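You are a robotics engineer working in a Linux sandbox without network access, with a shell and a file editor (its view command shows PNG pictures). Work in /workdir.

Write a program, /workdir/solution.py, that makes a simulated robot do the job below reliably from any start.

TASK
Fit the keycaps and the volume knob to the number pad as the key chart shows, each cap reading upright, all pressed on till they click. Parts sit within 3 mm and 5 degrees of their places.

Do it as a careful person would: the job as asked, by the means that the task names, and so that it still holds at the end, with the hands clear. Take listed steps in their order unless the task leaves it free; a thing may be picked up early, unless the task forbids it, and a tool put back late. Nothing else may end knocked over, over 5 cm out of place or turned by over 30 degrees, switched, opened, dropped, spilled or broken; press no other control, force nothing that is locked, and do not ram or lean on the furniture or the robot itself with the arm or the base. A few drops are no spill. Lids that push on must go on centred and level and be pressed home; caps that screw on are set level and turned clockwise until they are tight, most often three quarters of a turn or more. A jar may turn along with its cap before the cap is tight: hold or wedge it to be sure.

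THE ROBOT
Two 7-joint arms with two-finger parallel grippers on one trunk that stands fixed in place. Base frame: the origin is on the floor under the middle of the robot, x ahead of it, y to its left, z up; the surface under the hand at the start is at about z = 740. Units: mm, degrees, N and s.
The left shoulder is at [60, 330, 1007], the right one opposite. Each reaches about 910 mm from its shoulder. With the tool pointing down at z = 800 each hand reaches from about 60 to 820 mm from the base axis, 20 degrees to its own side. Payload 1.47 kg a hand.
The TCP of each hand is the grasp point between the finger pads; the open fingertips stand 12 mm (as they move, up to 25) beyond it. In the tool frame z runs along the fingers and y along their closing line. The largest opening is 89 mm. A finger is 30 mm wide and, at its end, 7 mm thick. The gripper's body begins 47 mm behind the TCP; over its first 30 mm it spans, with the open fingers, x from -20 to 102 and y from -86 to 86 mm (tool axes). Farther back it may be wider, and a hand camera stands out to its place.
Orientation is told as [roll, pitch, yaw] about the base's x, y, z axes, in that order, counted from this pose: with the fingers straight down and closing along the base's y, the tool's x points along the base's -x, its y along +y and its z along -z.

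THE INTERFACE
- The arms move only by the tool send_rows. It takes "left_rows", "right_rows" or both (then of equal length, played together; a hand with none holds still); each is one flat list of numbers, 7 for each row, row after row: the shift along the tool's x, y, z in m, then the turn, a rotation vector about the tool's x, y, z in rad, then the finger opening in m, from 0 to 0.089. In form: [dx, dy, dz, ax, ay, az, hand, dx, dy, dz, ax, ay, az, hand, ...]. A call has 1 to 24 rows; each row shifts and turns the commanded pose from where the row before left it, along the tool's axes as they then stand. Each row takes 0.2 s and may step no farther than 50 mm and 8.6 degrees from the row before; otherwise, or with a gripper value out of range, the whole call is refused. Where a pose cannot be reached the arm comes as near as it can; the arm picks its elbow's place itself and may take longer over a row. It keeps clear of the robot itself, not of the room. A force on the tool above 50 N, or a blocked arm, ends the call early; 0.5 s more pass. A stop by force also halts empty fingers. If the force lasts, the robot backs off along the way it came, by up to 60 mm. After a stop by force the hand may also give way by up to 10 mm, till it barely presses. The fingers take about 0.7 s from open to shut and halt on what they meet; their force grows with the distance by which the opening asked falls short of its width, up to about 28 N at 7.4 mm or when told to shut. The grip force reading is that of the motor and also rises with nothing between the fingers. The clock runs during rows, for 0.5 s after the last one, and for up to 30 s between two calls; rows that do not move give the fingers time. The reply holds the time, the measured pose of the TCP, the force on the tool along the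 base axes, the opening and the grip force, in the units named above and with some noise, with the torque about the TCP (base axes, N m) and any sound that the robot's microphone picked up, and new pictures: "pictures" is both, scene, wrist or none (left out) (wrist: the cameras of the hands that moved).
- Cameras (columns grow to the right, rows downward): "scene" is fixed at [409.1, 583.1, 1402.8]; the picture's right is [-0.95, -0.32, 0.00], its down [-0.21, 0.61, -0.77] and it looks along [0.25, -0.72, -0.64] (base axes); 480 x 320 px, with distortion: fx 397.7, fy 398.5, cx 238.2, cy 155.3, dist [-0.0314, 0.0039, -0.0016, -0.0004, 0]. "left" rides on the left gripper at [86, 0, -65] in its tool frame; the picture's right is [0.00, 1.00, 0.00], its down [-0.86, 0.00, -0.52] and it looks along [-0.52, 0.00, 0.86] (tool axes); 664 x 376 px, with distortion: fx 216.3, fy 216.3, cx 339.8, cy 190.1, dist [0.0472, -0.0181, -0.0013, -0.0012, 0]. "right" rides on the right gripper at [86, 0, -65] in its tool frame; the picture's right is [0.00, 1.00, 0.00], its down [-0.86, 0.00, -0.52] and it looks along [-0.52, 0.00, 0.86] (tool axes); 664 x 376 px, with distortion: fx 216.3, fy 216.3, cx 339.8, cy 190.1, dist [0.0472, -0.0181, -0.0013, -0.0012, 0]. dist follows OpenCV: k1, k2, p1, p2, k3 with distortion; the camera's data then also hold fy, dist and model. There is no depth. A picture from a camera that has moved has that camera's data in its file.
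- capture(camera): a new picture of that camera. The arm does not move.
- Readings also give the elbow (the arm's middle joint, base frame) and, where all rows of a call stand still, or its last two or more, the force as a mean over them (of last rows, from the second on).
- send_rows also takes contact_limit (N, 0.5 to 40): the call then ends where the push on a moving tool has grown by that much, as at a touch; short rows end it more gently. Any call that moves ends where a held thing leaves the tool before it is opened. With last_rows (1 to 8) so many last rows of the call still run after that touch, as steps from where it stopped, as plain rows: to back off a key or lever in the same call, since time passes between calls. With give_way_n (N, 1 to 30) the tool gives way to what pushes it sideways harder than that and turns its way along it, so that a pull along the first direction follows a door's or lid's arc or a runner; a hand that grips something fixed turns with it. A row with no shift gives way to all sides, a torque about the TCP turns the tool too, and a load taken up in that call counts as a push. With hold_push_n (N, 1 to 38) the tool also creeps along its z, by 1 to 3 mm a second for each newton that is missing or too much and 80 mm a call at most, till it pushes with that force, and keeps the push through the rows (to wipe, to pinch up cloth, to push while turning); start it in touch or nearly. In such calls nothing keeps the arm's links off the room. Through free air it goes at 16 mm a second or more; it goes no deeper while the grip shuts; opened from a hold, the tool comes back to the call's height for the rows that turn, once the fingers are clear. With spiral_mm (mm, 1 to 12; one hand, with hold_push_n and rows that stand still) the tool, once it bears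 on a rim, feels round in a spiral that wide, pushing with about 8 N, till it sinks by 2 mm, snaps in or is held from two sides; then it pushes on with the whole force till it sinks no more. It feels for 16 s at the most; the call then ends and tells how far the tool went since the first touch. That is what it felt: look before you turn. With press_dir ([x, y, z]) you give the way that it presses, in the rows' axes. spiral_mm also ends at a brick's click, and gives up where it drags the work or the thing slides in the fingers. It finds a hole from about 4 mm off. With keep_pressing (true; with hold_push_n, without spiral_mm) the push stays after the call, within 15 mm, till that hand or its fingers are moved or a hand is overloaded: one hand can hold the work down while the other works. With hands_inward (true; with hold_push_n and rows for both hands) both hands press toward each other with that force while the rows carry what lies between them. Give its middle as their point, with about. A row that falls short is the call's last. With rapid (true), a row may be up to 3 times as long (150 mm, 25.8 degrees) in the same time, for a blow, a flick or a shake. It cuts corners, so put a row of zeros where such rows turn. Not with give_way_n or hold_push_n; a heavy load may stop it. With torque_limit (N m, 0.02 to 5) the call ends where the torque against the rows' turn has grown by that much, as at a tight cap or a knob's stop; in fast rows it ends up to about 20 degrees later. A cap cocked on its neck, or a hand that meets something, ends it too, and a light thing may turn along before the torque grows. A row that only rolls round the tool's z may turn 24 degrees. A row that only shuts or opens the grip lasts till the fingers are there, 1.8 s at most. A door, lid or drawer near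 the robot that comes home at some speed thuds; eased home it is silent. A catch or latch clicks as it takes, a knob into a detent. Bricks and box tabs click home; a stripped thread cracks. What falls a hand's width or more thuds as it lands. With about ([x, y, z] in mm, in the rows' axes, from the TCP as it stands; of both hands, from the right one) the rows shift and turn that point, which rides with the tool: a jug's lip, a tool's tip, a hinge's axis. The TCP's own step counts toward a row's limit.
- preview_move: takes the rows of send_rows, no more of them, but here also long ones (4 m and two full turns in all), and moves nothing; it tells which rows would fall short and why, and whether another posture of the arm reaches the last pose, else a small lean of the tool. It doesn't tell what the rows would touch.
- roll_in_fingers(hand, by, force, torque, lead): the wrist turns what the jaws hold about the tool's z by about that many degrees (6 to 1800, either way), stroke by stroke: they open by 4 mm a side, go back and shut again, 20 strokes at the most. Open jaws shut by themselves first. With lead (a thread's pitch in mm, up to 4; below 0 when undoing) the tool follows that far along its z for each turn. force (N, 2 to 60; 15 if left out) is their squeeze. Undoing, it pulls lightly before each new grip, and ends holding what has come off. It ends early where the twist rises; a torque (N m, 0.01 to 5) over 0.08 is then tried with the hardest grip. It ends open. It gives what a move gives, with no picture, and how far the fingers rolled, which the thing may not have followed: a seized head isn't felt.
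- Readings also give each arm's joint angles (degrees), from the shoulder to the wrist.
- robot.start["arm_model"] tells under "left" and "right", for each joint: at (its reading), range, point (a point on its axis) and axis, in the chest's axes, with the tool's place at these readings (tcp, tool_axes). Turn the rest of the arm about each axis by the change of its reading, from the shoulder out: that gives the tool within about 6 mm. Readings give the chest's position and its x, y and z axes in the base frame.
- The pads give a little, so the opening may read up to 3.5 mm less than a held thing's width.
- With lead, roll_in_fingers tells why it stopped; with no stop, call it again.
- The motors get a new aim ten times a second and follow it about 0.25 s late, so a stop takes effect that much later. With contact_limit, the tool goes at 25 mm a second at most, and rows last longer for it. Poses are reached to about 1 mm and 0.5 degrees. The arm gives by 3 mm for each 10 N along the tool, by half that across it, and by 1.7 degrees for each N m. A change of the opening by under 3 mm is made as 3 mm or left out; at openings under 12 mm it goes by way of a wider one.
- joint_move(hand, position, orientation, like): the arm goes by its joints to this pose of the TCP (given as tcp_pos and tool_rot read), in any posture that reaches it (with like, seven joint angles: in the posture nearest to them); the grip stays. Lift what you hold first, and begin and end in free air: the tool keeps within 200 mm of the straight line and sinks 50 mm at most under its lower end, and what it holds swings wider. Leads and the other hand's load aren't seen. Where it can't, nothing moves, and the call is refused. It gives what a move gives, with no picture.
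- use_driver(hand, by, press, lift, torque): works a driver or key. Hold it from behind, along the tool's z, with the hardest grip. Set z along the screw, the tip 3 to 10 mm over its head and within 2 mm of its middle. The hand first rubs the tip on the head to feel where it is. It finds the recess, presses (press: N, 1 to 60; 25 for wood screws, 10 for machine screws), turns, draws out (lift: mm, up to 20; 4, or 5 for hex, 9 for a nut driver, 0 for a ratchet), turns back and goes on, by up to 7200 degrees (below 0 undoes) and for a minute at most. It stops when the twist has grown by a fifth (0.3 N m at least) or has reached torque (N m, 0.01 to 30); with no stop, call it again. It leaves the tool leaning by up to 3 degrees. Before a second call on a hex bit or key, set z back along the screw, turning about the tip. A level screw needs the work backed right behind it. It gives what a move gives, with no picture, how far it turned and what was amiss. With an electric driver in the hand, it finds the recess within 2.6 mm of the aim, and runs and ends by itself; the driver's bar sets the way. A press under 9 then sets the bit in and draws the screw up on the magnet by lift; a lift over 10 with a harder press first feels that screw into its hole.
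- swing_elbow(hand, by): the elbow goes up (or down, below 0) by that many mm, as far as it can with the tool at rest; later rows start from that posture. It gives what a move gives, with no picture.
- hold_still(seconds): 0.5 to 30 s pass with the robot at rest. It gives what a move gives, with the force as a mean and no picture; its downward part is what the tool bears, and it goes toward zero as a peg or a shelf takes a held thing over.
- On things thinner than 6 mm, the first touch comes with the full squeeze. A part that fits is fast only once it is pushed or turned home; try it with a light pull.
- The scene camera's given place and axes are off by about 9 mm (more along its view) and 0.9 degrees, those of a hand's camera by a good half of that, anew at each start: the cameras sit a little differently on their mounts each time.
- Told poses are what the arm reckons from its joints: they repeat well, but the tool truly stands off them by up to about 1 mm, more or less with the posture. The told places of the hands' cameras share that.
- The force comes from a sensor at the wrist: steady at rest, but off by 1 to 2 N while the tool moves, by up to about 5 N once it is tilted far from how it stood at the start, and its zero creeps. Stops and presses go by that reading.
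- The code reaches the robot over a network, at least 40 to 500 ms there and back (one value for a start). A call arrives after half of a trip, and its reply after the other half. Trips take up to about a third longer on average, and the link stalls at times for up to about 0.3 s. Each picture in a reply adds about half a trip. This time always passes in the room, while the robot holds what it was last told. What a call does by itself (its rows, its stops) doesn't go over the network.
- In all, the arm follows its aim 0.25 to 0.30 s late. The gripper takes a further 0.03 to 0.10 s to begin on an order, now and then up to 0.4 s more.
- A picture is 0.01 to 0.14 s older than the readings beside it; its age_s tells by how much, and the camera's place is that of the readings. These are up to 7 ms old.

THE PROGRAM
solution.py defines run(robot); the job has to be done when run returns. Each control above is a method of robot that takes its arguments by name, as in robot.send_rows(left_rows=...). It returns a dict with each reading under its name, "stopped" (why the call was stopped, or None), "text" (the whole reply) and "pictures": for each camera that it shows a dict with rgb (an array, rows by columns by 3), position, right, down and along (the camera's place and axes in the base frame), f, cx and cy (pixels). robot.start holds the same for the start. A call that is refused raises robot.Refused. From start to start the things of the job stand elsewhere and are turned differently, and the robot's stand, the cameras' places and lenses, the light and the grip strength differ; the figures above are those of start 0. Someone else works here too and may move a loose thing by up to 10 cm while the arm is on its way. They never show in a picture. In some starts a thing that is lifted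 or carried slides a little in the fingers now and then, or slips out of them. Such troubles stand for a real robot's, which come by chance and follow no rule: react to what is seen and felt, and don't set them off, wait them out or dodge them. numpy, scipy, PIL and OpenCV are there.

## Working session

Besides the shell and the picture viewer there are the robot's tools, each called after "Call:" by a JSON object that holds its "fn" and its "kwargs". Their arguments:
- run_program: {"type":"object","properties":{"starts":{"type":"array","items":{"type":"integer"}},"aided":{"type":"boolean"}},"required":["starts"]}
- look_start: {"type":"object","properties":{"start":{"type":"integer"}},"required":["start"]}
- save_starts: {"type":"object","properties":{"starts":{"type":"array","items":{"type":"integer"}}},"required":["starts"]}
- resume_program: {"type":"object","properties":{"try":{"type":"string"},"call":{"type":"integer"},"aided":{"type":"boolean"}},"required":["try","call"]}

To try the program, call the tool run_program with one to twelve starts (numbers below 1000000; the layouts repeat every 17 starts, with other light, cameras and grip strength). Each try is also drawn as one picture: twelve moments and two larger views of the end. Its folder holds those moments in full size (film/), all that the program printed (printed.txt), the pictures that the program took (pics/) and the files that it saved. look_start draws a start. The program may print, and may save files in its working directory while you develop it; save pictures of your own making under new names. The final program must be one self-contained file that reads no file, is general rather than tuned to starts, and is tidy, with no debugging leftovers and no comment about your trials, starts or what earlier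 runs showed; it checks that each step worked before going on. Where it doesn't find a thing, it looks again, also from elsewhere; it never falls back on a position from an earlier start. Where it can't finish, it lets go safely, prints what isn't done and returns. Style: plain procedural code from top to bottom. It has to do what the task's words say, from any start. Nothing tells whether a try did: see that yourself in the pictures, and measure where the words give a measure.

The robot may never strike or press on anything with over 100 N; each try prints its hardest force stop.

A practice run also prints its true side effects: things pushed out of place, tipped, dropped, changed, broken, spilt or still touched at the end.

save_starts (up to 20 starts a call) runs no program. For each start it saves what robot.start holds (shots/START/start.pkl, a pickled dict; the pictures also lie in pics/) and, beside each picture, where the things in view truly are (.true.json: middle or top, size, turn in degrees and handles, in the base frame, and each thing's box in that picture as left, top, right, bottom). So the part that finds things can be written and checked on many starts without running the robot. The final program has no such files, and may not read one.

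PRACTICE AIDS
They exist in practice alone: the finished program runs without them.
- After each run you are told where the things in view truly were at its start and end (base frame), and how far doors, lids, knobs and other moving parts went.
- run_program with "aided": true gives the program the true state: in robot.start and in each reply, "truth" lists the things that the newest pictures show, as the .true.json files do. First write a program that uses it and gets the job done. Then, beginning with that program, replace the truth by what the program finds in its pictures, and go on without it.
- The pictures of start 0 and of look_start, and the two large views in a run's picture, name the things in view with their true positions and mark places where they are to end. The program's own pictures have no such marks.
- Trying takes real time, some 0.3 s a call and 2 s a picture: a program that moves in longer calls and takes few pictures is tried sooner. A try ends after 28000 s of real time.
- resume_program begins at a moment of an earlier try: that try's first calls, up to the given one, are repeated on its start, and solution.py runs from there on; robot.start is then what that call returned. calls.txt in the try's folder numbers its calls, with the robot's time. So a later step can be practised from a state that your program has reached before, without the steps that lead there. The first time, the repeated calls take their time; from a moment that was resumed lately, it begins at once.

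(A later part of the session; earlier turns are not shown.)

Call:
{"fn": "run_program", "kwargs": {"starts": [53,54,55,56,58,59,62,63,64,65,66,61], "aided": true}}

```text
start 53: the program ran to its end; ended at 1067 s after 746 calls; force stops 0; side effects: none; picture: runs/019_start53/film.png
truly, at the start (base frame, mm): number pad middle [675.0, 18.0, 754.0], turned -20.0 degrees; volume knob middle [533.0, -19.0, 747.0], turned -17.0 degrees; seven keycap middle [727.0, 152.0, 746.0], turned -169.0 degrees; eight keycap middle [538.0, 177.0, 746.0], turned -53.0 degrees; nine keycap middle [449.0, -74.0, 746.0], turned -93.0 degrees; minus keycap middle [483.0, 210.0, 746.0], turned 12.0 degrees; four keycap middle [634.0, 243.0, 746.0], turned 96.0 degrees; five keycap middle [490.0, -44.0, 746.0], turned -81.0 degrees; six keycap middle [646.0, -231.0, 746.0], turned -134.0 degrees; plus keycap middle [492.0, -89.0, 746.0], turned 4.0 degrees; one keycap middle [472.0, 4.0, 746.0], turned -130.0 degrees; two keycap middle [665.0, 200.0, 746.0], turned -144.0 degrees; three keycap middle [731.0, -177.0, 746.0], turned -79.0 degrees; enter keycap middle [548.0, -111.0, 746.0], turned 32.0 degrees; zero keycap middle [366.0, 168.0, 746.0], turned 54.0 degrees; point keycap middle [541.0, 66.0, 746.0], turned 159.0 degrees
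truly, at the end (base frame, mm): number pad middle [675.0, 18.0, 754.0], turned -20.0 degrees; volume knob middle [723.0, 54.0, 764.0], turned -37.0 degrees; seven keycap middle [649.0, 45.0, 765.0], turned -20.0 degrees; eight keycap middle [670.0, 38.0, 765.0], turned -20.0 degrees; nine keycap middle [691.0, 31.0, 765.0], turned -20.0 degrees; minus keycap middle [712.0, 23.0, 765.0], turned -20.0 degrees; four keycap middle [642.0, 25.0, 765.0], turned -20.0 degrees; five keycap middle [663.0, 17.0, 765.0], turned -20.0 degrees; six keycap middle [683.0, 10.0, 765.0], turned -21.0 degrees; plus keycap middle [704.0, 2.0, 765.0], turned -19.0 degrees; one keycap middle [635.0, 4.0, 765.0], turned -20.0 degrees; two keycap middle [655.0, -4.0, 765.0], turned -18.0 degrees; three keycap middle [676.0, -11.0, 765.0], turned -19.0 degrees; enter keycap middle [693.0, -29.0, 765.0], turned -20.0 degrees; zero keycap middle [638.0, -21.0, 765.0], turned -20.0 degrees; point keycap middle [669.0, -32.0, 765.0], turned -18.0 degrees
Trying again: the left hand was stopped: stopped in row 19 (left hand): the arm was blocked; the commanded pose is now the measured one
Trying again: the fingers did not get a proper hold of the 4
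Trying again: the 4 has slid in the fingers
All parts are on and have clicked.

start 54: the program ran to its end; ended at 1220 s after 752 calls; force stops 0; side effects: none; picture: runs/019_start54/film.png
truly, at the start (base frame, mm): number pad middle [615.0, -18.0, 754.0], turned -89.0 degrees; volume knob middle [523.0, 85.0, 747.0], turned 41.0 degrees; seven keycap middle [634.0, 73.0, 746.0], turned 159.0 degrees; eight keycap middle [714.0, 141.0, 746.0], turned -96.0 degrees; nine keycap middle [668.0, 116.0, 746.0], turned 82.0 degrees; minus keycap middle [576.0, 124.0, 746.0], turned -120.0 degrees; four keycap middle [413.0, -2.0, 746.0], turned 72.0 degrees; five keycap middle [724.0, -137.0, 746.0], turned 39.0 degrees; six keycap middle [615.0, -216.0, 746.0], turned -147.0 degrees; plus keycap middle [551.0, -117.0, 746.0], turned -126.0 degrees; one keycap middle [627.0, -170.0, 746.0], turned -147.0 degrees; two keycap middle [476.0, 119.0, 746.0], turned 113.0 degrees; three keycap middle [440.0, -81.0, 746.0], turned 44.0 degrees; enter keycap middle [727.0, -222.0, 746.0], turned -53.0 degrees; zero keycap middle [601.0, 264.0, 746.0], turned 69.0 degrees; point keycap middle [639.0, -107.0, 746.0], turned 141.0 degrees
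truly, at the end (base frame, mm): number pad middle [673.0, -8.0, 754.0], turned -92.0 degrees; volume knob middle [722.0, -42.0, 764.0], turned 134.0 degrees; seven keycap middle [691.0, 25.0, 765.0], turned -92.0 degrees; eight keycap middle [690.0, 3.0, 765.0], turned -93.0 degrees; nine keycap middle [689.0, -19.0, 765.0], turned -92.0 degrees; minus keycap middle [689.0, -41.0, 765.0], turned -92.0 degrees; four keycap middle [669.0, 25.0, 765.0], turned -91.0 degrees; five keycap middle [668.0, 3.0, 765.0], turned -94.0 degrees; six keycap middle [667.0, -19.0, 765.0], turned -93.0 degrees; plus keycap middle [667.0, -41.0, 765.0], turned -91.0 degrees; one keycap middle [647.0, 26.0, 765.0], turned -90.0 degrees; two keycap middle [646.0, 4.0, 765.0], turned -92.0 degrees; three keycap middle [645.0, -18.0, 765.0], turned -93.0 degrees; enter keycap middle [634.0, -40.0, 765.0], turned -92.0 degrees; zero keycap middle [624.0, 16.0, 765.0], turned -92.0 degrees; point keycap middle [623.0, -17.0, 765.0], turned -89.0 degrees
Trying again: the 7 has slid in the fingers
Trying again: the 3 has slid in the fingers
All parts are on and have clicked.

start 55: the program ran to its end; ended at 826 s after 661 calls; force stops 0; side effects: none; picture: runs/019_start55/film.png
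truly, at the start (base frame, mm): number pad middle [421.0, 269.0, 754.0], turned 5.0 degrees; volume knob middle [523.0, -3.0, 747.0], turned 141.0 degrees; seven keycap middle [587.0, 40.0, 746.0], turned 29.0 degrees; eight keycap middle [644.0, 25.0, 746.0], turned 105.0 degrees; nine keycap middle [644.0, -55.0, 746.0], turned -17.0 degrees; minus keycap middle [692.0, 154.0, 746.0], turned 158.0 degrees; four keycap middle [632.0, 202.0, 746.0], turned 96.0 degrees; five keycap middle [743.0, 171.0, 746.0], turned -92.0 degrees; six keycap middle [542.0, -124.0, 746.0], turned -18.0 degrees; plus keycap middle [726.0, -46.0, 746.0], turned 102.0 degrees; one keycap middle [647.0, -229.0, 746.0], turned -11.0 degrees; two keycap middle [542.0, 111.0, 746.0], turned -69.0 degrees; three keycap middle [597.0, -80.0, 746.0], turned -71.0 degrees; enter keycap middle [647.0, 99.0, 746.0], turned 81.0 degrees; zero keycap middle [487.0, -156.0, 746.0], turned 53.0 degrees; point keycap middle [453.0, 94.0, 746.0], turned 133.0 degrees
truly, at the end (base frame, mm): number pad middle [421.0, 269.0, 754.0], turned 5.0 degrees; volume knob middle [450.0, 322.0, 764.0], turned 139.0 degrees; seven keycap middle [387.0, 283.0, 765.0], turned 5.0 degrees; eight keycap middle [409.0, 285.0, 765.0], turned 4.0 degrees; nine keycap middle [431.0, 287.0, 765.0], turned 3.0 degrees; minus keycap middle [452.0, 289.0, 765.0], turned 5.0 degrees; four keycap middle [389.0, 261.0, 765.0], turned 6.0 degrees; five keycap middle [410.0, 263.0, 765.0], turned 5.0 degrees; six keycap middle [432.0, 265.0, 765.0], turned 3.0 degrees; plus keycap middle [454.0, 267.0, 765.0], turned 5.0 degrees; one keycap middle [390.0, 239.0, 765.0], turned 5.0 degrees; two keycap middle [412.0,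 241.0, 765.0], turned 5.0 degrees; three keycap middle [434.0, 243.0, 765.0], turned 5.0 degrees; enter keycap middle [457.0, 234.0, 765.0], turned 5.0 degrees; zero keycap middle [403.0, 218.0, 765.0], turned 5.0 degrees; point keycap middle [436.0, 221.0, 765.0], turned 5.0 degrees
Trying again: the Enter has slid in the fingers
Trying again: the + has slid in the fingers
All parts are on and have clicked.

start 56: the program ran to its end; ended at 1055 s after 701 calls; force stops 0; side effects: none; picture: runs/019_start56/film.png
truly, at the start (base frame, mm): number pad middle [673.0, -85.0, 754.0], turned 172.0 degrees; volume knob middle [566.0, -240.0, 747.0], turned 94.0 degrees; seven keycap middle [729.0, 95.0, 746.0], turned 140.0 degrees; eight keycap middle [632.0, 208.0, 746.0], turned 81.0 degrees; nine keycap middle [498.0, -63.0, 746.0], turned 96.0 degrees; minus keycap middle [468.0, -113.0, 746.0], turned -150.0 degrees; four keycap middle [467.0, 169.0, 746.0], turned 95.0 degrees; five keycap middle [376.0, 172.0, 746.0], turned 147.0 degrees; six keycap middle [501.0, -255.0, 746.0], turned -59.0 degrees; plus keycap middle [706.0, -271.0, 746.0], turned -66.0 degrees; one keycap middle [574.0, 75.0, 746.0], turned 132.0 degrees; two keycap middle [478.0, 60.0, 746.0], turned 70.0 degrees; three keycap middle [447.0, -20.0, 746.0], turned -5.0 degrees; enter keycap middle [695.0, -197.0, 746.0], turned 57.0 degrees; zero keycap middle [553.0, -69.0, 746.0], turned -77.0 degrees; point keycap middle [657.0, 250.0, 746.0], turned 87.0 degrees
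truly, at the end (base frame, mm): number pad middle [673.0, -85.0, 754.0], turned 172.0 degrees; volume knob middle [634.0, -130.0, 764.0], turned 97.0 degrees; eight keycap middle [682.0, -103.0, 765.0], turned 172.0 degrees; nine keycap middle [660.0, -100.0, 765.0], turned 172.0 degrees; minus keycap middle [638.0, -97.0, 765.0], turned 171.0 degrees; four keycap middle [706.0, -84.0, 765.0], turned 173.0 degrees; five keycap middle [685.0, -81.0, 765.0], turned 172.0 degrees; six keycap middle [663.0, -78.0, 765.0], turned 172.0 degrees; plus keycap middle [641.0, -75.0, 765.0], turned 172.0 degrees; one keycap middle [709.0, -62.0, 765.0], turned 173.0 degrees; two keycap middle [688.0, -59.0, 765.0], turned 173.0 degrees; three keycap middle [666.0, -56.0, 765.0], turned 172.0 degrees; enter keycap middle [645.0, -42.0, 765.0], turned 172.0 degrees; zero keycap middle [701.0, -39.0, 765.0], turned 172.0 degrees; point keycap middle [669.0, -34.0, 765.0], turned 171.0 degrees; thumb nut middle [460.0, 535.0, 746.0], turned 90.0 degrees
Trying again: the 0 has slid in the fingers
Trying again: the right hand was stopped: stopped in row 8 (right hand): the held thing left the tool; the commanded pose is now the measured one
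Trying again: the 8 has slid in the fingers
All parts are on and have clicked.

start 58: the program ran to its end; ended at 1252 s after 740 calls; force stops 0; side effects: none; picture: runs/019_start58/film.png
truly, at the start (base frame, mm): number pad middle [702.0, -177.0, 754.0], turned 2.0 degrees; volume knob middle [493.0, -97.0, 747.0], turned 137.0 degrees; seven keycap middle [509.0, -22.0, 746.0], turned 116.0 degrees; eight keycap middle [562.0, -184.0, 746.0], turned -43.0 degrees; nine keycap middle [501.0, -390.0, 746.0], turned -133.0 degrees; minus keycap middle [541.0, -268.0, 746.0], turned -25.0 degrees; four keycap middle [515.0, 80.0, 746.0], turned -19.0 degrees; five keycap middle [700.0, 123.0, 746.0], turned 178.0 degrees; six keycap middle [642.0, -330.0, 746.0], turned 35.0 degrees; plus keycap middle [387.0, -213.0, 746.0], turned 113.0 degrees; one keycap middle [683.0, 10.0, 746.0], turned 23.0 degrees; two keycap middle [440.0, -203.0, 746.0], turned 154.0 degrees; three keycap middle [490.0, 33.0, 746.0], turned -3.0 degrees; enter keycap middle [619.0, -74.0, 746.0], turned 130.0 degrees; zero keycap middle [381.0, 103.0, 746.0], turned 56.0 degrees; point keycap middle [467.0, 112.0, 746.0], turned -75.0 degrees
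truly, at the end (base frame, mm): number pad middle [702.0, -177.0, 754.0], turned 2.0 degrees; volume knob middle [734.0, -126.0, 764.0], turned 149.0 degrees; nine keycap middle [713.0, -159.0, 765.0], turned 1.0 degrees; minus keycap middle [735.0, -159.0, 765.0], turned 3.0 degrees; five keycap middle [691.0, -182.0, 765.0], turned -1.0 degrees; six keycap middle [713.0, -181.0, 765.0], turned 1.0 degrees; plus keycap middle [735.0, -181.0, 765.0], turned 2.0 degrees; two keycap middle [692.0, -204.0, 765.0], turned 4.0 degrees; three keycap middle [714.0, -203.0, 765.0], turned 2.0 degrees; enter keycap middle [736.0, -214.0, 765.0], turned 2.0 degrees; zero keycap middle [682.0, -226.0, 765.0], turned 2.0 degrees; point keycap middle [715.0, -225.0, 765.0], turned 2.0 degrees; thumb nut middle [460.0, 435.0, 746.0], turned 90.0 degrees; blade fuse middle [552.0, -457.0, 752.0], turned -90.0 degrees; boot stick middle [582.0, 454.0, 767.0], turned -180.0 degrees; blade fuse middle [552.0, -413.0, 752.0], turned -90.0 degrees
Trying again: the + has slid in the fingers
Trying again: there is no part to be read at [ 793. -300.]
All parts are on and have clicked.

start 59: the program ran to its end; ended at 861 s after 650 calls; force stops 0; side effects: none; picture: runs/019_start59/film.png
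truly, at the start (base frame, mm): number pad middle [572.0, -191.0, 754.0], turned 160.0 degrees; volume knob middle [664.0, -34.0, 747.0], turned 94.0 degrees; seven keycap middle [427.0, -72.0, 746.0], turned -55.0 degrees; eight keycap middle [725.0, 120.0, 746.0], turned -178.0 degrees; nine keycap middle [364.0, -190.0, 746.0], turned -66.0 degrees; minus keycap middle [631.0, -80.0, 746.0], turned -58.0 degrees; four keycap middle [658.0, 54.0, 746.0], turned -146.0 degrees; five keycap middle [565.0, 62.0, 746.0], turned -99.0 degrees; six keycap middle [455.0, -336.0, 746.0], turned 126.0 degrees; plus keycap middle [462.0, -188.0, 746.0], turned 89.0 degrees; one keycap middle [692.0, -74.0, 746.0], turned 64.0 degrees; two keycap middle [547.0, -18.0, 746.0], turned -28.0 degrees; three keycap middle [676.0, -237.0, 746.0], turned 1.0 degrees; enter keycap middle [503.0, 109.0, 746.0], turned 54.0 degrees; zero keycap middle [604.0, 206.0, 746.0], turned -2.0 degrees; point keycap middle [482.0, 37.0, 746.0], turned 152.0 degrees
truly, at the end (base frame, mm): number pad middle [572.0, -191.0, 754.0], turned 160.0 degrees; volume knob middle [523.0, -226.0, 764.0], turned 76.0 degrees; seven keycap middle [597.0, -218.0, 765.0], turned 160.0 degrees; eight keycap middle [576.0, -211.0, 765.0], turned 160.0 degrees; nine keycap middle [555.0, -203.0, 765.0], turned 158.0 degrees; minus keycap middle [535.0, -195.0, 765.0], turned 160.0 degrees; four keycap middle [604.0, -198.0, 765.0], turned 161.0 degrees; five keycap middle [584.0, -190.0, 765.0], turned 159.0 degrees; six keycap middle [563.0, -182.0, 765.0], turned 159.0 degrees; plus keycap middle [543.0, -175.0, 765.0], turned 160.0 degrees; one keycap middle [612.0, -177.0, 765.0], turned 159.0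 degrees; two keycap middle [591.0, -169.0, 765.0], turned 160.0 degrees; enter keycap middle [554.0, -144.0, 765.0], turned 159.0 degrees; zero keycap middle [609.0, -153.0, 765.0], turned 159.0 degrees; battery shell middle [565.0, -580.0, 748.0], turned -90.0 degrees; blade fuse middle [552.0, -407.0, 752.0], turned -90.0 degrees
Trying again: the fingers did not get a proper hold of the 9
Trying again: the 0 has slid in the fingers
All parts are on and have clicked.

start 62: the program ran to its end; ended at 1897 s after 1346 calls; force stops 0; side effects: none; picture: runs/019_start62/film.png
truly, at the start (base frame, mm): number pad middle [717.0, 21.0, 754.0], turned -3.0 degrees; volume knob middle [656.0, 154.0, 747.0], turned 134.0 degrees; seven keycap middle [583.0, 84.0, 746.0], turned -48.0 degrees; eight keycap middle [618.0, 374.0, 746.0], turned 106.0 degrees; nine keycap middle [574.0, 159.0, 746.0], turned 102.0 degrees; minus keycap middle [449.0, 265.0, 746.0], turned -45.0 degrees; four keycap middle [527.0, 208.0, 746.0], turned 174.0 degrees; five keycap middle [675.0, 320.0, 746.0], turned 52.0 degrees; six keycap middle [804.0, -153.0, 746.0], turned -159.0 degrees; plus keycap middle [613.0, 147.0, 746.0], turned 24.0 degrees; one keycap middle [724.0, -109.0, 746.0], turned 112.0 degrees; two keycap middle [766.0, 199.0, 746.0], turned 109.0 degrees; three keycap middle [598.0, -59.0, 746.0], turned 123.0 degrees; enter keycap middle [488.0, 117.0, 746.0], turned -62.0 degrees; zero keycap middle [596.0, -12.0, 746.0], turned 170.0 degrees; point keycap middle [501.0, 47.0, 746.0], turned 63.0 degrees
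truly, at the end (base frame, mm): number pad middle [717.0, 21.0, 754.0], turned -3.0 degrees; volume knob middle [752.0, 69.0, 764.0], turned 135.0 degrees; eight keycap middle [707.0, 39.0, 765.0], turned -3.0 degrees; nine keycap middle [729.0, 38.0, 765.0], turned -1.0 degrees; minus keycap middle [751.0, 37.0, 765.0], turned -3.0 degrees; five keycap middle [706.0, 17.0, 765.0], turned -4.0 degrees; six keycap middle [409.0, -49.0, 746.0], turned -31.0 degrees; plus keycap middle [750.0, 15.0, 765.0], turned -4.0 degrees; two keycap middle [705.0, -5.0, 765.0], turned -3.0 degrees; three keycap middle [727.0, -6.0, 765.0], turned -2.0 degrees; enter keycap middle [748.0, -18.0, 765.0], turned -2.0 degrees; point keycap middle [726.0, -28.0, 765.0], turned -2.0 degrees; thumb nut middle [518.0, 580.0, 746.0], turned 90.0 degrees; thumb nut middle [510.0, 635.0, 746.0], turned 90.0 degrees; clip-on fan middle [610.0, 565.0, 747.0], turned -96.0 degrees; battery shell middle [615.0, -430.0, 748.0], turned -90.0 degrees
Trying again: the right hand was stopped: stopped in row 9 (right hand): the held thing left the tool; the commanded pose is now the measured one
Trying again: it found no way there; nothing moved
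Trying again: it found no way there; nothing moved
Trying again: it found no way there; nothing moved
Trying again: it found no way there; nothing moved
Trying again: it found no way there; nothing moved
Trying again: it found no way there; nothing moved
Trying again: it found no way there; nothing moved
Trying again: it found no way there; nothing moved
Trying again: the right hand was stopped: out of reach
Trying again: it found no way there; nothing moved
Trying again: it found no way there; nothing moved
Trying again: it found no way there; nothing moved
Trying again: it found no way there; nothing moved
Trying again: it found no way there; nothing moved
Trying again: it found no way there; nothing moved
Trying again: the 6 at [410. -50.] is left alone
Trying again: the 2 has slid in the fingers
Trying again: the 5 has slid in the fingers
Trying again: the left hand was stopped: stopped in row 5 (left hand): the held thing left the tool; the commanded pose is now the measured one
Trying again: the 8 has slid in the fingers
Trying again: the 6 at [409. -50.] is left alone
Trying again: the 6 at [409. -50.] is left alone
Trying again: the 6 at [410. -50.] is left alone
Trying again: the 6 at [409. -50.] is left alone
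Trying again: the 6 at [409. -50.] is left alone
Trying again: the 6 at [409. -50.] is left alone
Not done: 6

start 63: the program ran to its end; ended at 1013 s after 686 calls; force stops 0; side effects: none; picture: runs/019_start63/film.png
truly, at the start (base frame, mm): number pad middle [649.0, -57.0, 754.0], turned -176.0 degrees; volume knob middle [524.0, -86.0, 747.0], turned 57.0 degrees; seven keycap middle [559.0, 247.0, 746.0], turned 109.0 degrees; eight keycap middle [715.0, 50.0, 746.0], turned -103.0 degrees; nine keycap middle [514.0, -182.0, 746.0], turned 17.0 degrees; minus keycap middle [567.0, -142.0, 746.0], turned -90.0 degrees; four keycap middle [605.0, 110.0, 746.0], turned 67.0 degrees; five keycap middle [567.0, -94.0, 746.0], turned 143.0 degrees; six keycap middle [445.0, -1.0, 746.0], turned 161.0 degrees; plus keycap middle [462.0, -116.0, 746.0], turned 142.0 degrees; one keycap middle [560.0, 2.0, 746.0], turned 171.0 degrees; two keycap middle [647.0, 176.0, 746.0], turned -142.0 degrees; three keycap middle [584.0, 44.0, 746.0], turned 12.0 degrees; enter keycap middle [490.0, -20.0, 746.0], turned -27.0 degrees; zero keycap middle [535.0, 203.0, 746.0], turned -33.0 degrees; point keycap middle [663.0, 73.0, 746.0], turned 74.0 degrees
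truly, at the end (base frame, mm): number pad middle [649.0, -57.0, 754.0], turned -176.0 degrees; seven keycap middle [683.0, -72.0, 765.0], turned -176.0 degrees; eight keycap middle [661.0, -73.0, 765.0], turned -177.0 degrees; nine keycap middle [639.0, -74.0, 765.0], turned -178.0 degrees; four keycap middle [682.0, -50.0, 765.0], turned -177.0 degrees; five keycap middle [660.0, -51.0, 765.0], turned -177.0 degrees; six keycap middle [638.0, -52.0, 765.0], turned -176.0 degrees; plus keycap middle [616.0, -54.0, 765.0], turned -177.0 degrees; one keycap middle [680.0, -28.0, 765.0], turned -176.0 degrees; two keycap middle [658.0, -29.0, 765.0], turned -175.0 degrees; three keycap middle [636.0, -31.0, 765.0], turned -176.0 degrees; enter keycap middle [614.0, -21.0, 765.0], turned -176.0 degrees; zero keycap middle [668.0, -7.0, 765.0], turned -177.0 degrees; point keycap middle [635.0, -9.0, 765.0], turned -176.0 degrees; boot stick middle [582.0, 554.0, 767.0], turned -180.0 degrees; clip-on fan middle [560.0, 465.0, 747.0], turned -96.0 degrees
Trying again: the - is no longer where it was
Trying again: the 8 has slid in the fingers
All parts are on and have clicked.

start 64: the program ran to its end; ended at 893 s after 678 calls; force stops 0; side effects: none; picture: runs/019_start64/film.png
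truly, at the start (base frame, mm): number pad middle [672.0, 39.0, 754.0], turned 116.0 degrees; volume knob middle [610.0, -144.0, 747.0], turned -6.0 degrees; seven keycap middle [542.0, 95.0, 746.0], turned -163.0 degrees; eight keycap middle [480.0, -6.0, 746.0], turned -15.0 degrees; nine keycap middle [669.0, 149.0, 746.0], turned 124.0 degrees; minus keycap middle [601.0, 340.0, 746.0], turned 68.0 degrees; four keycap middle [480.0, 121.0, 746.0], turned -34.0 degrees; five keycap middle [504.0, 257.0, 746.0], turned -133.0 degrees; six keycap middle [389.0, -181.0, 746.0], turned 70.0 degrees; plus keycap middle [552.0, -65.0, 746.0], turned -159.0 degrees; one keycap middle [635.0, -93.0, 746.0], turned -171.0 degrees; two keycap middle [668.0, 191.0, 746.0], turned -41.0 degrees; three keycap middle [743.0, -179.0, 746.0], turned 52.0 degrees; enter keycap middle [536.0, -199.0, 746.0], turned 175.0 degrees; zero keycap middle [569.0, 204.0, 746.0], turned 148.0 degrees; point keycap middle [502.0, 32.0, 746.0], turned 0.0 degrees
truly, at the end (base frame, mm): number pad middle [672.0, 39.0, 754.0], turned 116.0 degrees; volume knob middle [613.0, 47.0, 764.0], turned 17.0 degrees; seven keycap middle [671.0, 2.0, 765.0], turned 117.0 degrees; eight keycap middle [662.0, 22.0, 765.0], turned 116.0 degrees; nine keycap middle [652.0, 42.0, 765.0], turned 116.0 degrees; minus keycap middle [642.0, 61.0, 765.0], turned 117.0 degrees; four keycap middle [691.0, 12.0, 765.0], turned 116.0 degrees; five keycap middle [681.0, 32.0, 765.0], turned 116.0 degrees; six keycap middle [672.0, 51.0, 765.0], turned 115.0 degrees; plus keycap middle [662.0, 71.0, 765.0], turned 117.0 degrees; one keycap middle [711.0, 22.0, 765.0], turned 116.0 degrees; two keycap middle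 [701.0, 41.0, 765.0], turned 116.0 degrees; three keycap middle [691.0, 61.0, 765.0], turned 117.0 degrees; enter keycap middle [691.0, 86.0, 765.0], turned 116.0 degrees; zero keycap middle [726.0, 41.0, 765.0], turned 116.0 degrees; point keycap middle [711.0, 71.0, 765.0], turned 117.0 degrees
Trying again: the 2 has slid in the fingers
Trying again: the 4 has slid in the fingers
Trying again: the 8 has slid in the fingers
All parts are on and have clicked.

start 65: the program ran to its end; ended at 1245 s after 779 calls; force stops 0; side effects: none; picture: runs/019_start65/film.png
truly, at the start (base frame, mm): number pad middle [697.0, -64.0, 754.0], turned 93.0 degrees; volume knob middle [753.0, -281.0, 747.0], turned -45.0 degrees; seven keycap middle [664.0, 134.0, 746.0], turned 88.0 degrees; eight keycap middle [730.0, 52.0, 746.0], turned 6.0 degrees; nine keycap middle [593.0, -53.0, 746.0], turned 153.0 degrees; minus keycap middle [641.0, -195.0, 746.0], turned -138.0 degrees; four keycap middle [573.0, -108.0, 746.0], turned -134.0 degrees; five keycap middle [603.0, 110.0, 746.0], turned -44.0 degrees; six keycap middle [513.0, -192.0, 746.0], turned -49.0 degrees; plus keycap middle [461.0, -79.0, 746.0], turned 34.0 degrees; one keycap middle [767.0, 115.0, 746.0], turned 86.0 degrees; two keycap middle [572.0, 44.0, 746.0], turned -144.0 degrees; three keycap middle [666.0, -266.0, 746.0], turned -161.0 degrees; enter keycap middle [770.0, -196.0, 746.0], turned -175.0 degrees; zero keycap middle [716.0, -182.0, 746.0], turned 159.0 degrees; point keycap middle [729.0, 210.0, 746.0], turned -132.0 degrees
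truly, at the end (base frame, mm): point keycap middle [746.0, -50.0, 765.0], turned 92.0 degrees; thumb nut middle [510.0, 485.0, 746.0], turned 90.0 degrees; thumb nut middle [518.0, 430.0, 746.0], turned 90.0 degrees; boot stick middle [632.0, 504.0, 767.0], turned -180.0 degrees; battery shell middle [615.0, -580.0, 748.0], turned -90.0 degrees; blade fuse middle [602.0, -407.0, 752.0], turned -90.0 degrees; clip-on fan middle [610.0, 415.0, 747.0], turned -96.0 degrees; radio card middle [666.0, 504.0, 759.0], turned -90.0 degrees; large foam holder middle [670.0, 530.0, 745.0], turned -90.0 degrees; contact block middle [650.0, -385.0, 755.0], turned -90.0 degrees; small foam holder middle [650.0, -385.0, 745.0], turned -90.0 degrees; memory module middle [704.0, 530.0, 759.0], turned -180.0 degrees; copper heat sink middle [705.0, 415.0, 751.0], turned -86.0 degrees; guard board middle [697.0, -385.0, 753.0], turned -90.0 degrees; memory module middle [740.0, 530.0, 759.0], turned -180.0 degrees; battery cover middle [735.0, -580.0, 747.0], turned -90.0 degrees
Trying again: the - has slid in the fingers
Trying again: the 2 has slid in the fingers
Trying again: the Enter has slid in the fingers
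All parts are on and have clicked.

start 66: the program ran to its end; ended at 910 s after 675 calls; force stops 0; side effects: none; picture: runs/019_start66/film.png
truly, at the start (base frame, mm): number pad middle [553.0, -103.0, 754.0], turned 97.0 degrees; volume knob middle [433.0, -265.0, 747.0], turned 38.0 degrees; seven keycap middle [668.0, 16.0, 746.0], turned -158.0 degrees; eight keycap middle [488.0, 159.0, 746.0], turned -161.0 degrees; nine keycap middle [435.0, -129.0, 746.0], turned 54.0 degrees; minus keycap middle [645.0, 61.0, 746.0], turned 165.0 degrees; four keycap middle [736.0, -170.0, 746.0], turned 164.0 degrees; five keycap middle [458.0, -17.0, 746.0], turned 146.0 degrees; six keycap middle [569.0, -327.0, 746.0], turned -109.0 degrees; plus keycap middle [587.0, -274.0, 746.0], turned -10.0 degrees; one keycap middle [415.0, -170.0, 746.0], turned 159.0 degrees; two keycap middle [608.0, 189.0, 746.0], turned -88.0 degrees; three keycap middle [589.0, -211.0, 746.0], turned 68.0 degrees; enter keycap middle [650.0, -219.0, 746.0], turned 177.0 degrees; zero keycap middle [649.0, -316.0, 746.0], turned 72.0 degrees; point keycap middle [556.0, 82.0, 746.0], turned -159.0 degrees
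truly, at the end (base frame, mm): number pad middle [553.0, -103.0, 754.0], turned 97.0 degrees; volume knob middle [499.0, -76.0, 764.0], turned 48.0 degrees; seven keycap middle [540.0, -138.0, 765.0], turned 97.0 degrees; eight keycap middle [537.0, -116.0, 765.0], turned 96.0 degrees; nine keycap middle [534.0, -94.0, 765.0], turned 95.0 degrees; minus keycap middle [532.0, -72.0, 765.0], turned 98.0 degrees; four keycap middle [562.0, -135.0, 765.0], turned 99.0 degrees; five keycap middle [559.0, -113.0, 765.0], turned 95.0 degrees; six keycap middle [556.0, -91.0, 765.0], turned 97.0 degrees; plus keycap middle [554.0, -70.0, 765.0], turned 96.0 degrees; one keycap middle [583.0, -132.0, 765.0], turned 97.0 degrees; two keycap middle [581.0, -111.0, 765.0], turned 97.0 degrees; three keycap middle [578.0, -89.0, 765.0], turned 97.0 degrees; enter keycap middle [586.0, -66.0, 765.0], turned 97.0 degrees; zero keycap middle [604.0, -119.0, 765.0], turned 96.0 degrees; point keycap middle [600.0, -86.0, 765.0], turned 97.0 degrees
Trying again: the 7 has slid in the fingers
Trying again: the Del has slid in the fingers
Trying again: the Del has slid in the fingers
All parts are on and have clicked.

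start 61: the program ran to its end; ended at 869 s after 631 calls; force stops 0; side effects: none; picture: runs/019_start61/film.png
truly, at the start (base frame, mm): number pad middle [485.0, -106.0, 754.0], turned 94.0 degrees; volume knob middle [737.0, -175.0, 747.0], turned -100.0 degrees; seven keycap middle [643.0, -42.0, 746.0], turned -75.0 degrees; eight keycap middle [416.0, 10.0, 746.0], turned -40.0 degrees; nine keycap middle [583.0, -219.0, 746.0], turned -1.0 degrees; minus keycap middle [487.0, -4.0, 746.0], turned 62.0 degrees; four keycap middle [565.0, -20.0, 746.0], turned -77.0 degrees; five keycap middle [488.0, 148.0, 746.0], turned -142.0 degrees; six keycap middle [696.0, -236.0, 746.0], turned -40.0 degrees; plus keycap middle [708.0, -76.0, 746.0], turned -159.0 degrees; one keycap middle [735.0, -286.0, 746.0], turned -107.0 degrees; two keycap middle [728.0, 182.0, 746.0], turned 98.0 degrees; three keycap middle [643.0, -198.0, 746.0], turned 0.0 degrees; enter keycap middle [601.0, -132.0, 746.0], turned -174.0 degrees; zero keycap middle [432.0, 115.0, 746.0], turned -109.0 degrees; point keycap middle [676.0, 160.0, 746.0], turned 151.0 degrees
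truly, at the end (base frame, mm): number pad middle [484.0, -107.0, 754.0], turned 94.0 degrees; volume knob middle [432.0, -77.0, 764.0], turned -74.0 degrees; seven keycap middle [469.0, -141.0, 765.0], turned 94.0 degrees; eight keycap middle [468.0, -119.0, 765.0], turned 93.0 degrees; nine keycap middle [466.0, -97.0, 765.0], turned 94.0 degrees; minus keycap middle [465.0, -75.0, 765.0], turned 92.0 degrees; four keycap middle [491.0, -139.0, 765.0], turned 96.0 degrees; five keycap middle [490.0, -117.0, 765.0], turned 94.0 degrees; six keycap middle [488.0, -95.0, 765.0], turned 94.0 degrees; plus keycap middle [487.0, -73.0, 765.0], turned 94.0 degrees; one keycap middle [513.0, -138.0, 765.0], turned 93.0 degrees; two keycap middle [512.0, -116.0, 765.0], turned 94.0 degrees; three keycap middle [510.0, -94.0, 765.0], turned 94.0 degrees; enter keycap middle [520.0, -71.0, 765.0], turned 94.0 degrees; zero keycap middle [535.0, -125.0, 765.0], turned 94.0 degrees; point keycap middle [532.0, -92.0, 765.0], turned 95.0 degrees
Trying again: the - is no longer where it was
All parts are on and have clicked.
```

```bash
cd /workdir && L=$(grep -n "left the tool" runs/019_start62/log.txt | head -1 | cut -d: -f1); sed -n "$((L-16)),$((L+3))p" runs/019_start62/log.txt | cut -c1-200; echo ...; L=$(grep -n "no way there" runs/019_start62/log.txt | head -1 | cut -d: -f1); sed -n "$((L-24)),$((L+14))p" runs/019_start62/log.txt | cut -c1-250
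```

```text
 216.0    #151 pic 032
 216.0    =read_part <centre=[ 803.3 -153.2] length=20.00 width=20.00 yaw=90.00> -> <name=6 top=[ 803.5 -153.4  750.7] yaw=-159.01 rise=-0.25 score=0.99>
 216.0    =choose_grasp view -> <name=6 hand=right turn=0 yaw=-159.01 lean=-18 width=15.30 serves=False offset=[0. 0. 0.] cost=54.97>
 216.0    >pick <name=6 hand=right turn=0 yaw=-159.01 lean=-18 width=15.30 serves=False offset=[0. 0. 0.] cost=54.97> <name=6 top=[ 803.5 -153.4  750.7] yaw=-159.01 rise=-0.25 score=0.99>
 216.0      #153 r [804.4, -152.8, 819.5] [0.0, 18.0, -159.0] F [-0.1, -0.2, 0.1] w 24.0 J [23, 60, -18, 58, 24, 48, -19]  
 219.3      #154 pic 033
 219.3      =read_again 6 [ 803.5 -153.4  750.7] -159.01 -> <name=6 top=[ 803.7 -153.5  750.7] yaw=-158.48 rise=0.21 score=0.95>
 219.3         TRUE 6 c[804.0, -153.0, 746.0] yaw-159 tilt0 z[740.0, 752.0] off[  85.  -164.2] dyaw-156 pad[717.0, 21.0] -3
 219.3      #155 r [803.9, -153.0, 797.0] [0.0, 18.0, -159.0] F [-0.3, -0.2, -0.1] w 24.0 J [22, 62, -18, 58, 24, 45, -19]  
 220.5      #156 r [804.3, -153.9, 774.8] [0.0, 18.0, -159.0] F [-0.4, -0.3, -0.1] w 24.0 J [22, 64, -17, 58, 24, 43, -20]  
 222.6      #157 r [804.3, -153.8, 774.8] [0.0, 18.0, -159.0] F [-0.4, -0.2, 0.1] w 15.2 J [22, 64, -17, 58, 24, 43, -20]  
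 224.0      #158 pic 034
 224.0      =seen_offset view -> [-0.3  0.1  0. ]
 224.0         TRUE 6 c[804.0, -154.0, 746.0] yaw-158 tilt0 z[740.0, 752.0] off[  85.  -165.2] dyaw-155 pad[717.0, 21.0] -3
 224.0      #159 r [803.8, -153.3, 819.4] [0.0, 18.0, -159.0] F [-0.3, -0.3, -0.2] w 15.2 J [22, 60, -18, 58, 23, 47, -19]  
 225.8    >set_down [470.   0.]
 225.8      #161 r [564.6, -43.9, 819.5] [0.1, 18.2, -159.1] F [-0.1, -0.5, -0.3] w 0.0 J [58, 26, -27, 119, 20, 21, -4] STOP stopped in row 9 (right hand): the held thing left the tool; the commanded
 228.3      !! RuntimeError('the right hand was stopped: stopped in row 9 (right hand): the held thing left the tool; the commanded pose is now the measured one') 
 228.3  >press 6
 228.3    #163 r [675.7, -0.5, 833.4] [-0.1, 0.1, -159.2] F [0.1, -0.2, 0.0] w 0.0 J [39, 58, -22, 53, 20, 72, 0]  
...
 398.5        #265 l [425.2, -16.4, 768.3] [0.1, 54.2, 136.5] F [-1.0, 1.1, -0.8] w 23.2 J [95, 64, -57, 146, -17, -68, 56]  
 400.0        #266 l [425.5, -16.2, 818.2] [0.0, 54.2, 136.6] F [-0.7, 1.0, -0.8] w 23.2 J [100, 55, -65, 149, -25, -64, 56]  
 401.8  >follow_lead
 401.8    #268 l [399.7, 8.5, 816.0] [0.0, 0.0, 136.9] F [0.1, -0.2, -0.4] w 23.2 J [82, 57, -67, 94, -124, -68, 139]  
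 405.1    #269 pic 049
 405.1    =read_part <centre=[437.9 -29.3] length=20.38 width=18.97 yaw=135.00> -> <name=6 top=[438.4 -29.4 751.6] yaw=-42.79 rise=0.83 score=0.99>
 405.1    =choose_grasp view -> <name=6 hand=left turn=180 yaw=137.21 lean=-12 width=15.30 serves=True offset=[0. 0. 0.] cost=12.20>
 405.1    >pick <name=6 hand=left turn=180 yaw=137.21 lean=-12 width=15.30 serves=True offset=[0. 0. 0.] cost=12.20> <name=6 top=[438.4 -29.4 751.6] yaw=-42.79 rise=0.83 score=0.99>
 405.1      #271 l [440.6, -32.0, 819.4] [0.2, 12.0, 137.4] F [-0.1, 0.2, -0.7] w 23.2 J [81, 56, -66, 92, -117, -60, 137]  
 407.4      #272 pic 050
 407.4      =read_again 6 [438.4 -29.4 751.6] -42.79 -> <name=6 top=[438.6 -29.5 751.6] yaw=-42.39 rise=1.45 score=0.98>
 407.4         TRUE 6 c[438.0, -28.0, 746.0] yaw-43 tilt0 z[740.0, 752.0] off[-287.1  -58.5] dyaw-40 pad[717.0, 21.0] -3
 407.4      #273 l [441.0, -31.9, 797.1] [0.2, 11.9, 137.4] F [-0.4, 0.5, -0.4] w 23.2 J [80, 57, -64, 93, -115, -58, 135]  
 408.7      #274 l [441.2, -31.5, 774.6] [0.2, 12.0, 137.4] F [-0.4, 0.3, 0.0] w 23.2 J [79, 58, -62, 94, -114, -55, 134]  
 410.7      #275 l [441.2, -31.5, 774.8] [0.2, 12.0, 137.4] F [-0.3, 0.0, -0.6] w 15.6 J [79, 58, -62, 94, -114, -55, 134]  
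 412.6      #276 pic 051
 412.6      =seen_offset view -> [-0.   0.7  0. ]
 412.6         TRUE 6 c[438.0, -29.0, 746.0] yaw-42 tilt0 z[740.0, 752.0] off[-287.   -59.5] dyaw-39 pad[717.0, 21.0] -3
 412.6      #277 l [440.7, -32.2, 819.0] [0.2, 12.0, 137.4] F [-0.2, 0.0, -0.2] w 15.6 J [81, 56, -66, 92, -117, -60, 137]  
 414.4    >put_on
 414.4      #278 preview left hand would fall short: row 6, 7, 8, 9, 10, 11 (row 6: joint 7 at its end (1 is at the shoulder); short by 19.0 mm and 3.0 degrees; another posture of the a
 414.4      #279 preview left hand would fall short: row 7, 8, 9, 10, 11, 12, 13, 14, 15, 16, 17, 18, 19, 20 (row 7: the arm is stretched; short by 11.0 mm and 11.0 degrees; another pos
 414.4      >straighten_arm left [731.   15.9 819.2] 177.55
 414.4        #281 l [440.2, -31.3, 899.6] [0.2, 12.0, 137.4] F [0.2, 0.2, -0.7] w 15.6 J [82, 52, -72, 86, -123, -68, 142]  
 416.5        !! Refused('it found no way there; nothing moved') Traceback (most recent call last):
  File "solution.py", line 1293, in g
    try: r = f(*a, **k)
             ~^^^^^^^^^
  File "solution.py", line 310, in straighten_arm
    W.reading = W.robot.joint_move(hand=hand, position=at.tolist(), orientation=[0.0, 0.0, float(wrap(way + roll))],
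                ~~~~~~~~~~~~~~~~~~^^^^^^^^^^^^^^^^^^^^^^^^^^^^^^^^^^^^^^^^^^^^^^^^^^^^^^^^^^^^^^^^^^^^^^^^^^^^^^^^^^
                                   like=[float(angle) for angle in like])
                                   ^^^^^^^^^^^^^^^^^^^^^^^^^^^^^^^^^^^^^^
  File "solution.py", line 1316, in call
    r = getattr(s.r, m)(**k); s.calls += 1
           ~~~~~~~~~~~~^^
```

```bash
cd /workdir && L=$(grep -n "was blocked" runs/019_start53/log.txt | head -1 | cut -d: -f1); sed -n "$((L-10)),$((L+6))p" runs/019_start53/log.txt | cut -c1-220
```

```text
 634.3    #443 l [712.2, -9.2, 796.1] [0.1, 5.8, 132.9] F [-0.1, 0.1, 0.3] w 0.0 J [22, 66, 12, 45, -10, 64, -17] STOP stopped in row 12 (left hand): the force on the tool changed by as much as was asked; the commanded p
 637.3    >push_home left [712.   -8.6 796.4] [-0.2  0.1  0.1] True
 637.3      #444 l [711.7, -9.1, 795.7] [0.0, 5.9, 132.9] F [0.8, -0.2, 2.7] w 0.0 J [22, 65, 12, 46, -10, 64, -17]  
 638.8      #445 l [711.6, -8.8, 795.6] [-0.1, 6.4, 132.8] F [0.7, -0.8, 7.6] w 0.0 J [22, 64, 12, 48, -10, 62, -17]  
 640.5      #446 l [711.5, -8.9, 795.4] [-0.2, 6.6, 132.8] F [0.0, -0.6, 12.3] w 0.0 J [22, 64, 12, 49, -10, 62, -17]  
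 642.2      #447 l [711.6, -9.4, 795.3] [-0.4, 6.8, 132.8] F [-1.4, 0.4, 17.5] w 0.0 J [22, 64, 12, 49, -10, 61, -17]  
 643.9      #448 l [711.5, -9.3, 795.3] [-0.5, 7.1, 132.8] F [0.0, -0.8, 22.5] w 0.0 J [21, 63, 12, 50, -10, 60, -17]  
 645.7      #449 l [711.3, -9.2, 795.3] [-0.7, 7.5, 132.8] F [0.3, -0.8, 27.0] w 0.0 J [21, 63, 12, 52, -10, 59, -16]  
 647.4      #450 l [711.2, -9.2, 795.3] [-0.8, 7.6, 132.8] F [-0.4, -0.2, 31.1] w 0.0 J [21, 62, 12, 52, -10, 59, -16]  
 648.9      #451 l [712.3, -9.3, 796.3] [0.0, 6.0, 132.8] F [0.1, 0.1, 0.0] w 0.0 J [22, 66, 12, 46, -10, 64, -17]  
 651.2      #452 l [715.2, -11.9, 794.3] [-0.8, 3.5, 132.8] F [-1.2, 0.5, 3.4] w 0.0 J [25, 77, 10, 24, -10, 76, -18] STOP stopped in row 19 (left hand): the arm was blocked; the commanded pose is now the measured one ['
 656.1      !! RuntimeError('the left hand was stopped: stopped in row 19 (left hand): the arm was blocked; the commanded pose is now the measured one') 
 656.1  >press +
 656.1    #453 l [714.0, -11.2, 813.7] [-0.2, 3.6, 132.8] F [-0.2, 0.1, -0.1] w 0.0 J [26, 74, 8, 26, -7, 77, -19]  ['stops so far: 1']
 657.5    #455 l [656.1, 45.4, 831.3] [0.2, 0.1, 132.6] F [0.0, 0.0, -0.1] w 0.0 J [24, 46, 2, 73, -1, 61, -21]  ['stops so far: 1']
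 659.7    #456 pic 085
 659.7    =track_pad 1 -> True
```

```bash
cd /workdir && L=$(grep -n "was blocked" runs/019_start53/log.txt | head -1 | cut -d: -f1); sed -n "$((L-32)),$((L-18))p;$((L+10)),$((L+26))p" runs/019_start53/log.txt | cut -c1-190 | grep -v -E "pic|pad|TRUE"; echo; for r in runs/019_start*; do echo -n "$r: "; python - $r <<'EOF'
import sys,re
out=[];prev=None
for l in open(sys.argv[1]+'/log.txt'):
    m=re.search(r'F \[[^,]+, [^,]+, ([^\]]+)\]',l)
    if m:
        if 'snap' in l: out.append('%.0f'%prev)
        prev=float(m[1])
print(' '.join(out))
EOF
done
```

```text
 614.8    =read_again + [703.2   1.4 770. ] -19.54 -> <name=+ top=[702.6   1.4 770. ] yaw=-21.93 rise=-0.35 score=0.94>
 614.8    #430 l [713.9, -7.1, 817.2] [-0.3, 5.8, 145.4] F [-0.2, 0.3, -0.1] w 0.0 J [23, 64, 9, 45, -9, 66, -4]  
 617.2    #431 l [713.9, -6.4, 804.0] [0.1, 6.0, 145.4] F [0.1, 0.1, -0.1] w 0.0 J [23, 64, 9, 46, -8, 64, -5]  
 619.0    #432 l [714.1, -6.5, 795.7] [0.1, 6.0, 145.4] F [-0.1, 0.1, 0.4] w 0.0 J [23, 65, 9, 46, -8, 63, -5] STOP stopped in row 12 (left hand): the force on the tool changed by as much as
 622.2    >twist left [714.   -6.4 796.4] [702.6   1.4 770. ] 2.39
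 622.2      #433 l [713.9, -6.5, 795.3] [0.1, 6.1, 145.4] F [0.3, 0.0, 2.6] w 0.0 J [23, 65, 9, 47, -8, 63, -5]  
 623.7      #434 l [714.1, -6.2, 795.3] [0.0, 6.3, 147.9] F [0.8, 0.4, 2.8] w 0.0 J [23, 64, 9, 48, -8, 62, -2]  
 625.6    #435 l [714.5, -6.3, 797.7] [0.1, 6.1, 147.9] F [0.2, 0.2, 0.3] w 0.0 J [23, 64, 9, 47, -8, 63, -2]  
 626.7  >press +
 626.7    #436 l [714.0, -6.1, 818.5] [0.1, 6.1, 147.9] F [0.0, 0.2, -0.2] w 0.0 J [23, 63, 9, 46, -8, 65, -2]  
 628.0    #438 l [648.0, 34.9, 834.1] [-0.1, 0.1, 147.9] F [0.0, 0.0, -0.1] w 0.0 J [20, 45, 9, 74, -8, 62, -2]  
 659.7    #458 l [710.3, -6.4, 816.4] [-0.2, 5.7, 132.9] F [0.0, 0.2, 0.0] w 0.0 J [26, 63, 2, 46, 0, 65, -20]  ['stops so far: 1']
 662.1    #459 l [711.3, -6.8, 803.7] [0.2, 6.0, 133.0] F [0.0, 0.1, 0.1] w 0.0 J [26, 64, 3, 47, 0, 64, -20]  ['stops so far: 1']
 663.9    #460 l [711.2, -6.8, 795.8] [0.2, 6.0, 133.0] F [0.0, 0.3, 0.7] w 0.0 J [26, 64, 3, 47, 0, 63, -20] STOP stopped in row 12 (left hand): the force on the tool changed by as much as 
 667.0    >push_home left [710.4  -6.9 796.4] [0.  0.1 0.1] True
 667.0      #461 l [710.7, -6.7, 795.7] [0.1, 6.1, 133.0] F [0.8, 0.2, 2.7] w 0.0 J [26, 64, 3, 48, 0, 62, -20]  ['stops so far: 1']
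 668.6      #462 l [710.7, -6.5, 795.6] [0.0, 6.4, 132.9] F [0.8, -0.5, 7.4] w 0.0 J [25, 63, 3, 49, 0, 62, -20]  ['stops so far: 1']
 670.3      #463 l [710.8, -6.4, 795.4] [-0.1, 6.5, 132.9] F [-0.2, 0.0, 12.8] w 0.0 J [25, 63, 3, 50, 0, 61, -20]  ['stops so far: 1']
 672.0      #464 l [710.3, -6.6, 795.4] [-0.3, 6.9, 132.9] F [0.9, -0.2, 16.8] w 0.0 J [25, 62, 3, 51, 0, 60, -20]  ['stops so far: 1']
 673.7      #465 l [710.5, -6.7, 795.4] [-0.3, 7.1, 132.9] F [0.3, -0.5, 22.2] w 0.0 J [25, 62, 3, 52, 0, 60, -20]  ['heard: snap', 'stops so far: 1']
 675.4    #466 l [711.2, -6.5, 798.0] [0.2, 6.0, 133.0] F [-0.1, 0.0, -0.2] w 0.0 J [25, 64, 3, 48, 0, 63, -20]  ['stops so far: 1']
 677.3  >overview left 132.85
 677.3    #467 l [710.7, -6.2, 818.3] [0.2, 6.0, 133.0] F [0.0, 0.3, -0.3] w 0.0 J [25, 62, 3, 47, 0, 65, -20]  ['stops so far: 1']
 678.6    #469 l [657.3, 36.4, 899.4] [0.1, -0.1, 133.0] F [0.0, 0.1, -0.1] w 0.0 J [25, 44, 2, 65, -2, 72, -20]  ['stops so far: 1']
 680.9  =overview -> view

runs/019_start53: 13 20 20 19 13 14 20 13 17 8 20 18 19 8 9
runs/019_start54: 8 14 9 21 9 20 17 20 22 10 15 13 15 14 9
runs/019_start55: 5 15 4 4 26 16 14 13 4 21 14 14 14 14 14
runs/019_start56: 9 18 9 15 8 22 15 14 20 18 20 9 21 19 15
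runs/019_start58: 14 15 15 9 16 18 15 10 13 9 15 13 15 10 15
runs/019_start59: 12 19 18 3 17 18 18 19 18 18 3 11 3 19 10
runs/019_start61: 16 10 12 18 18 4 20 4 18 19 12 19 17 9 13
runs/019_start62: 8 14 16 7 12 18 20 16 12 7 15 17 16 12
runs/019_start63: 20 16 8 8 22 15 19 21 15 13 9 14 15 14 9
runs/019_start64: 13 8 14 14 16 14 10 8 18 20 20 20 19 20 8
runs/019_start65: 11 14 14 14 17 13 18 8 20 20 19 14 18 20 12
runs/019_start66: 10 3 10 11 11 10 18 11 19 23 16 16 17 16 21
```

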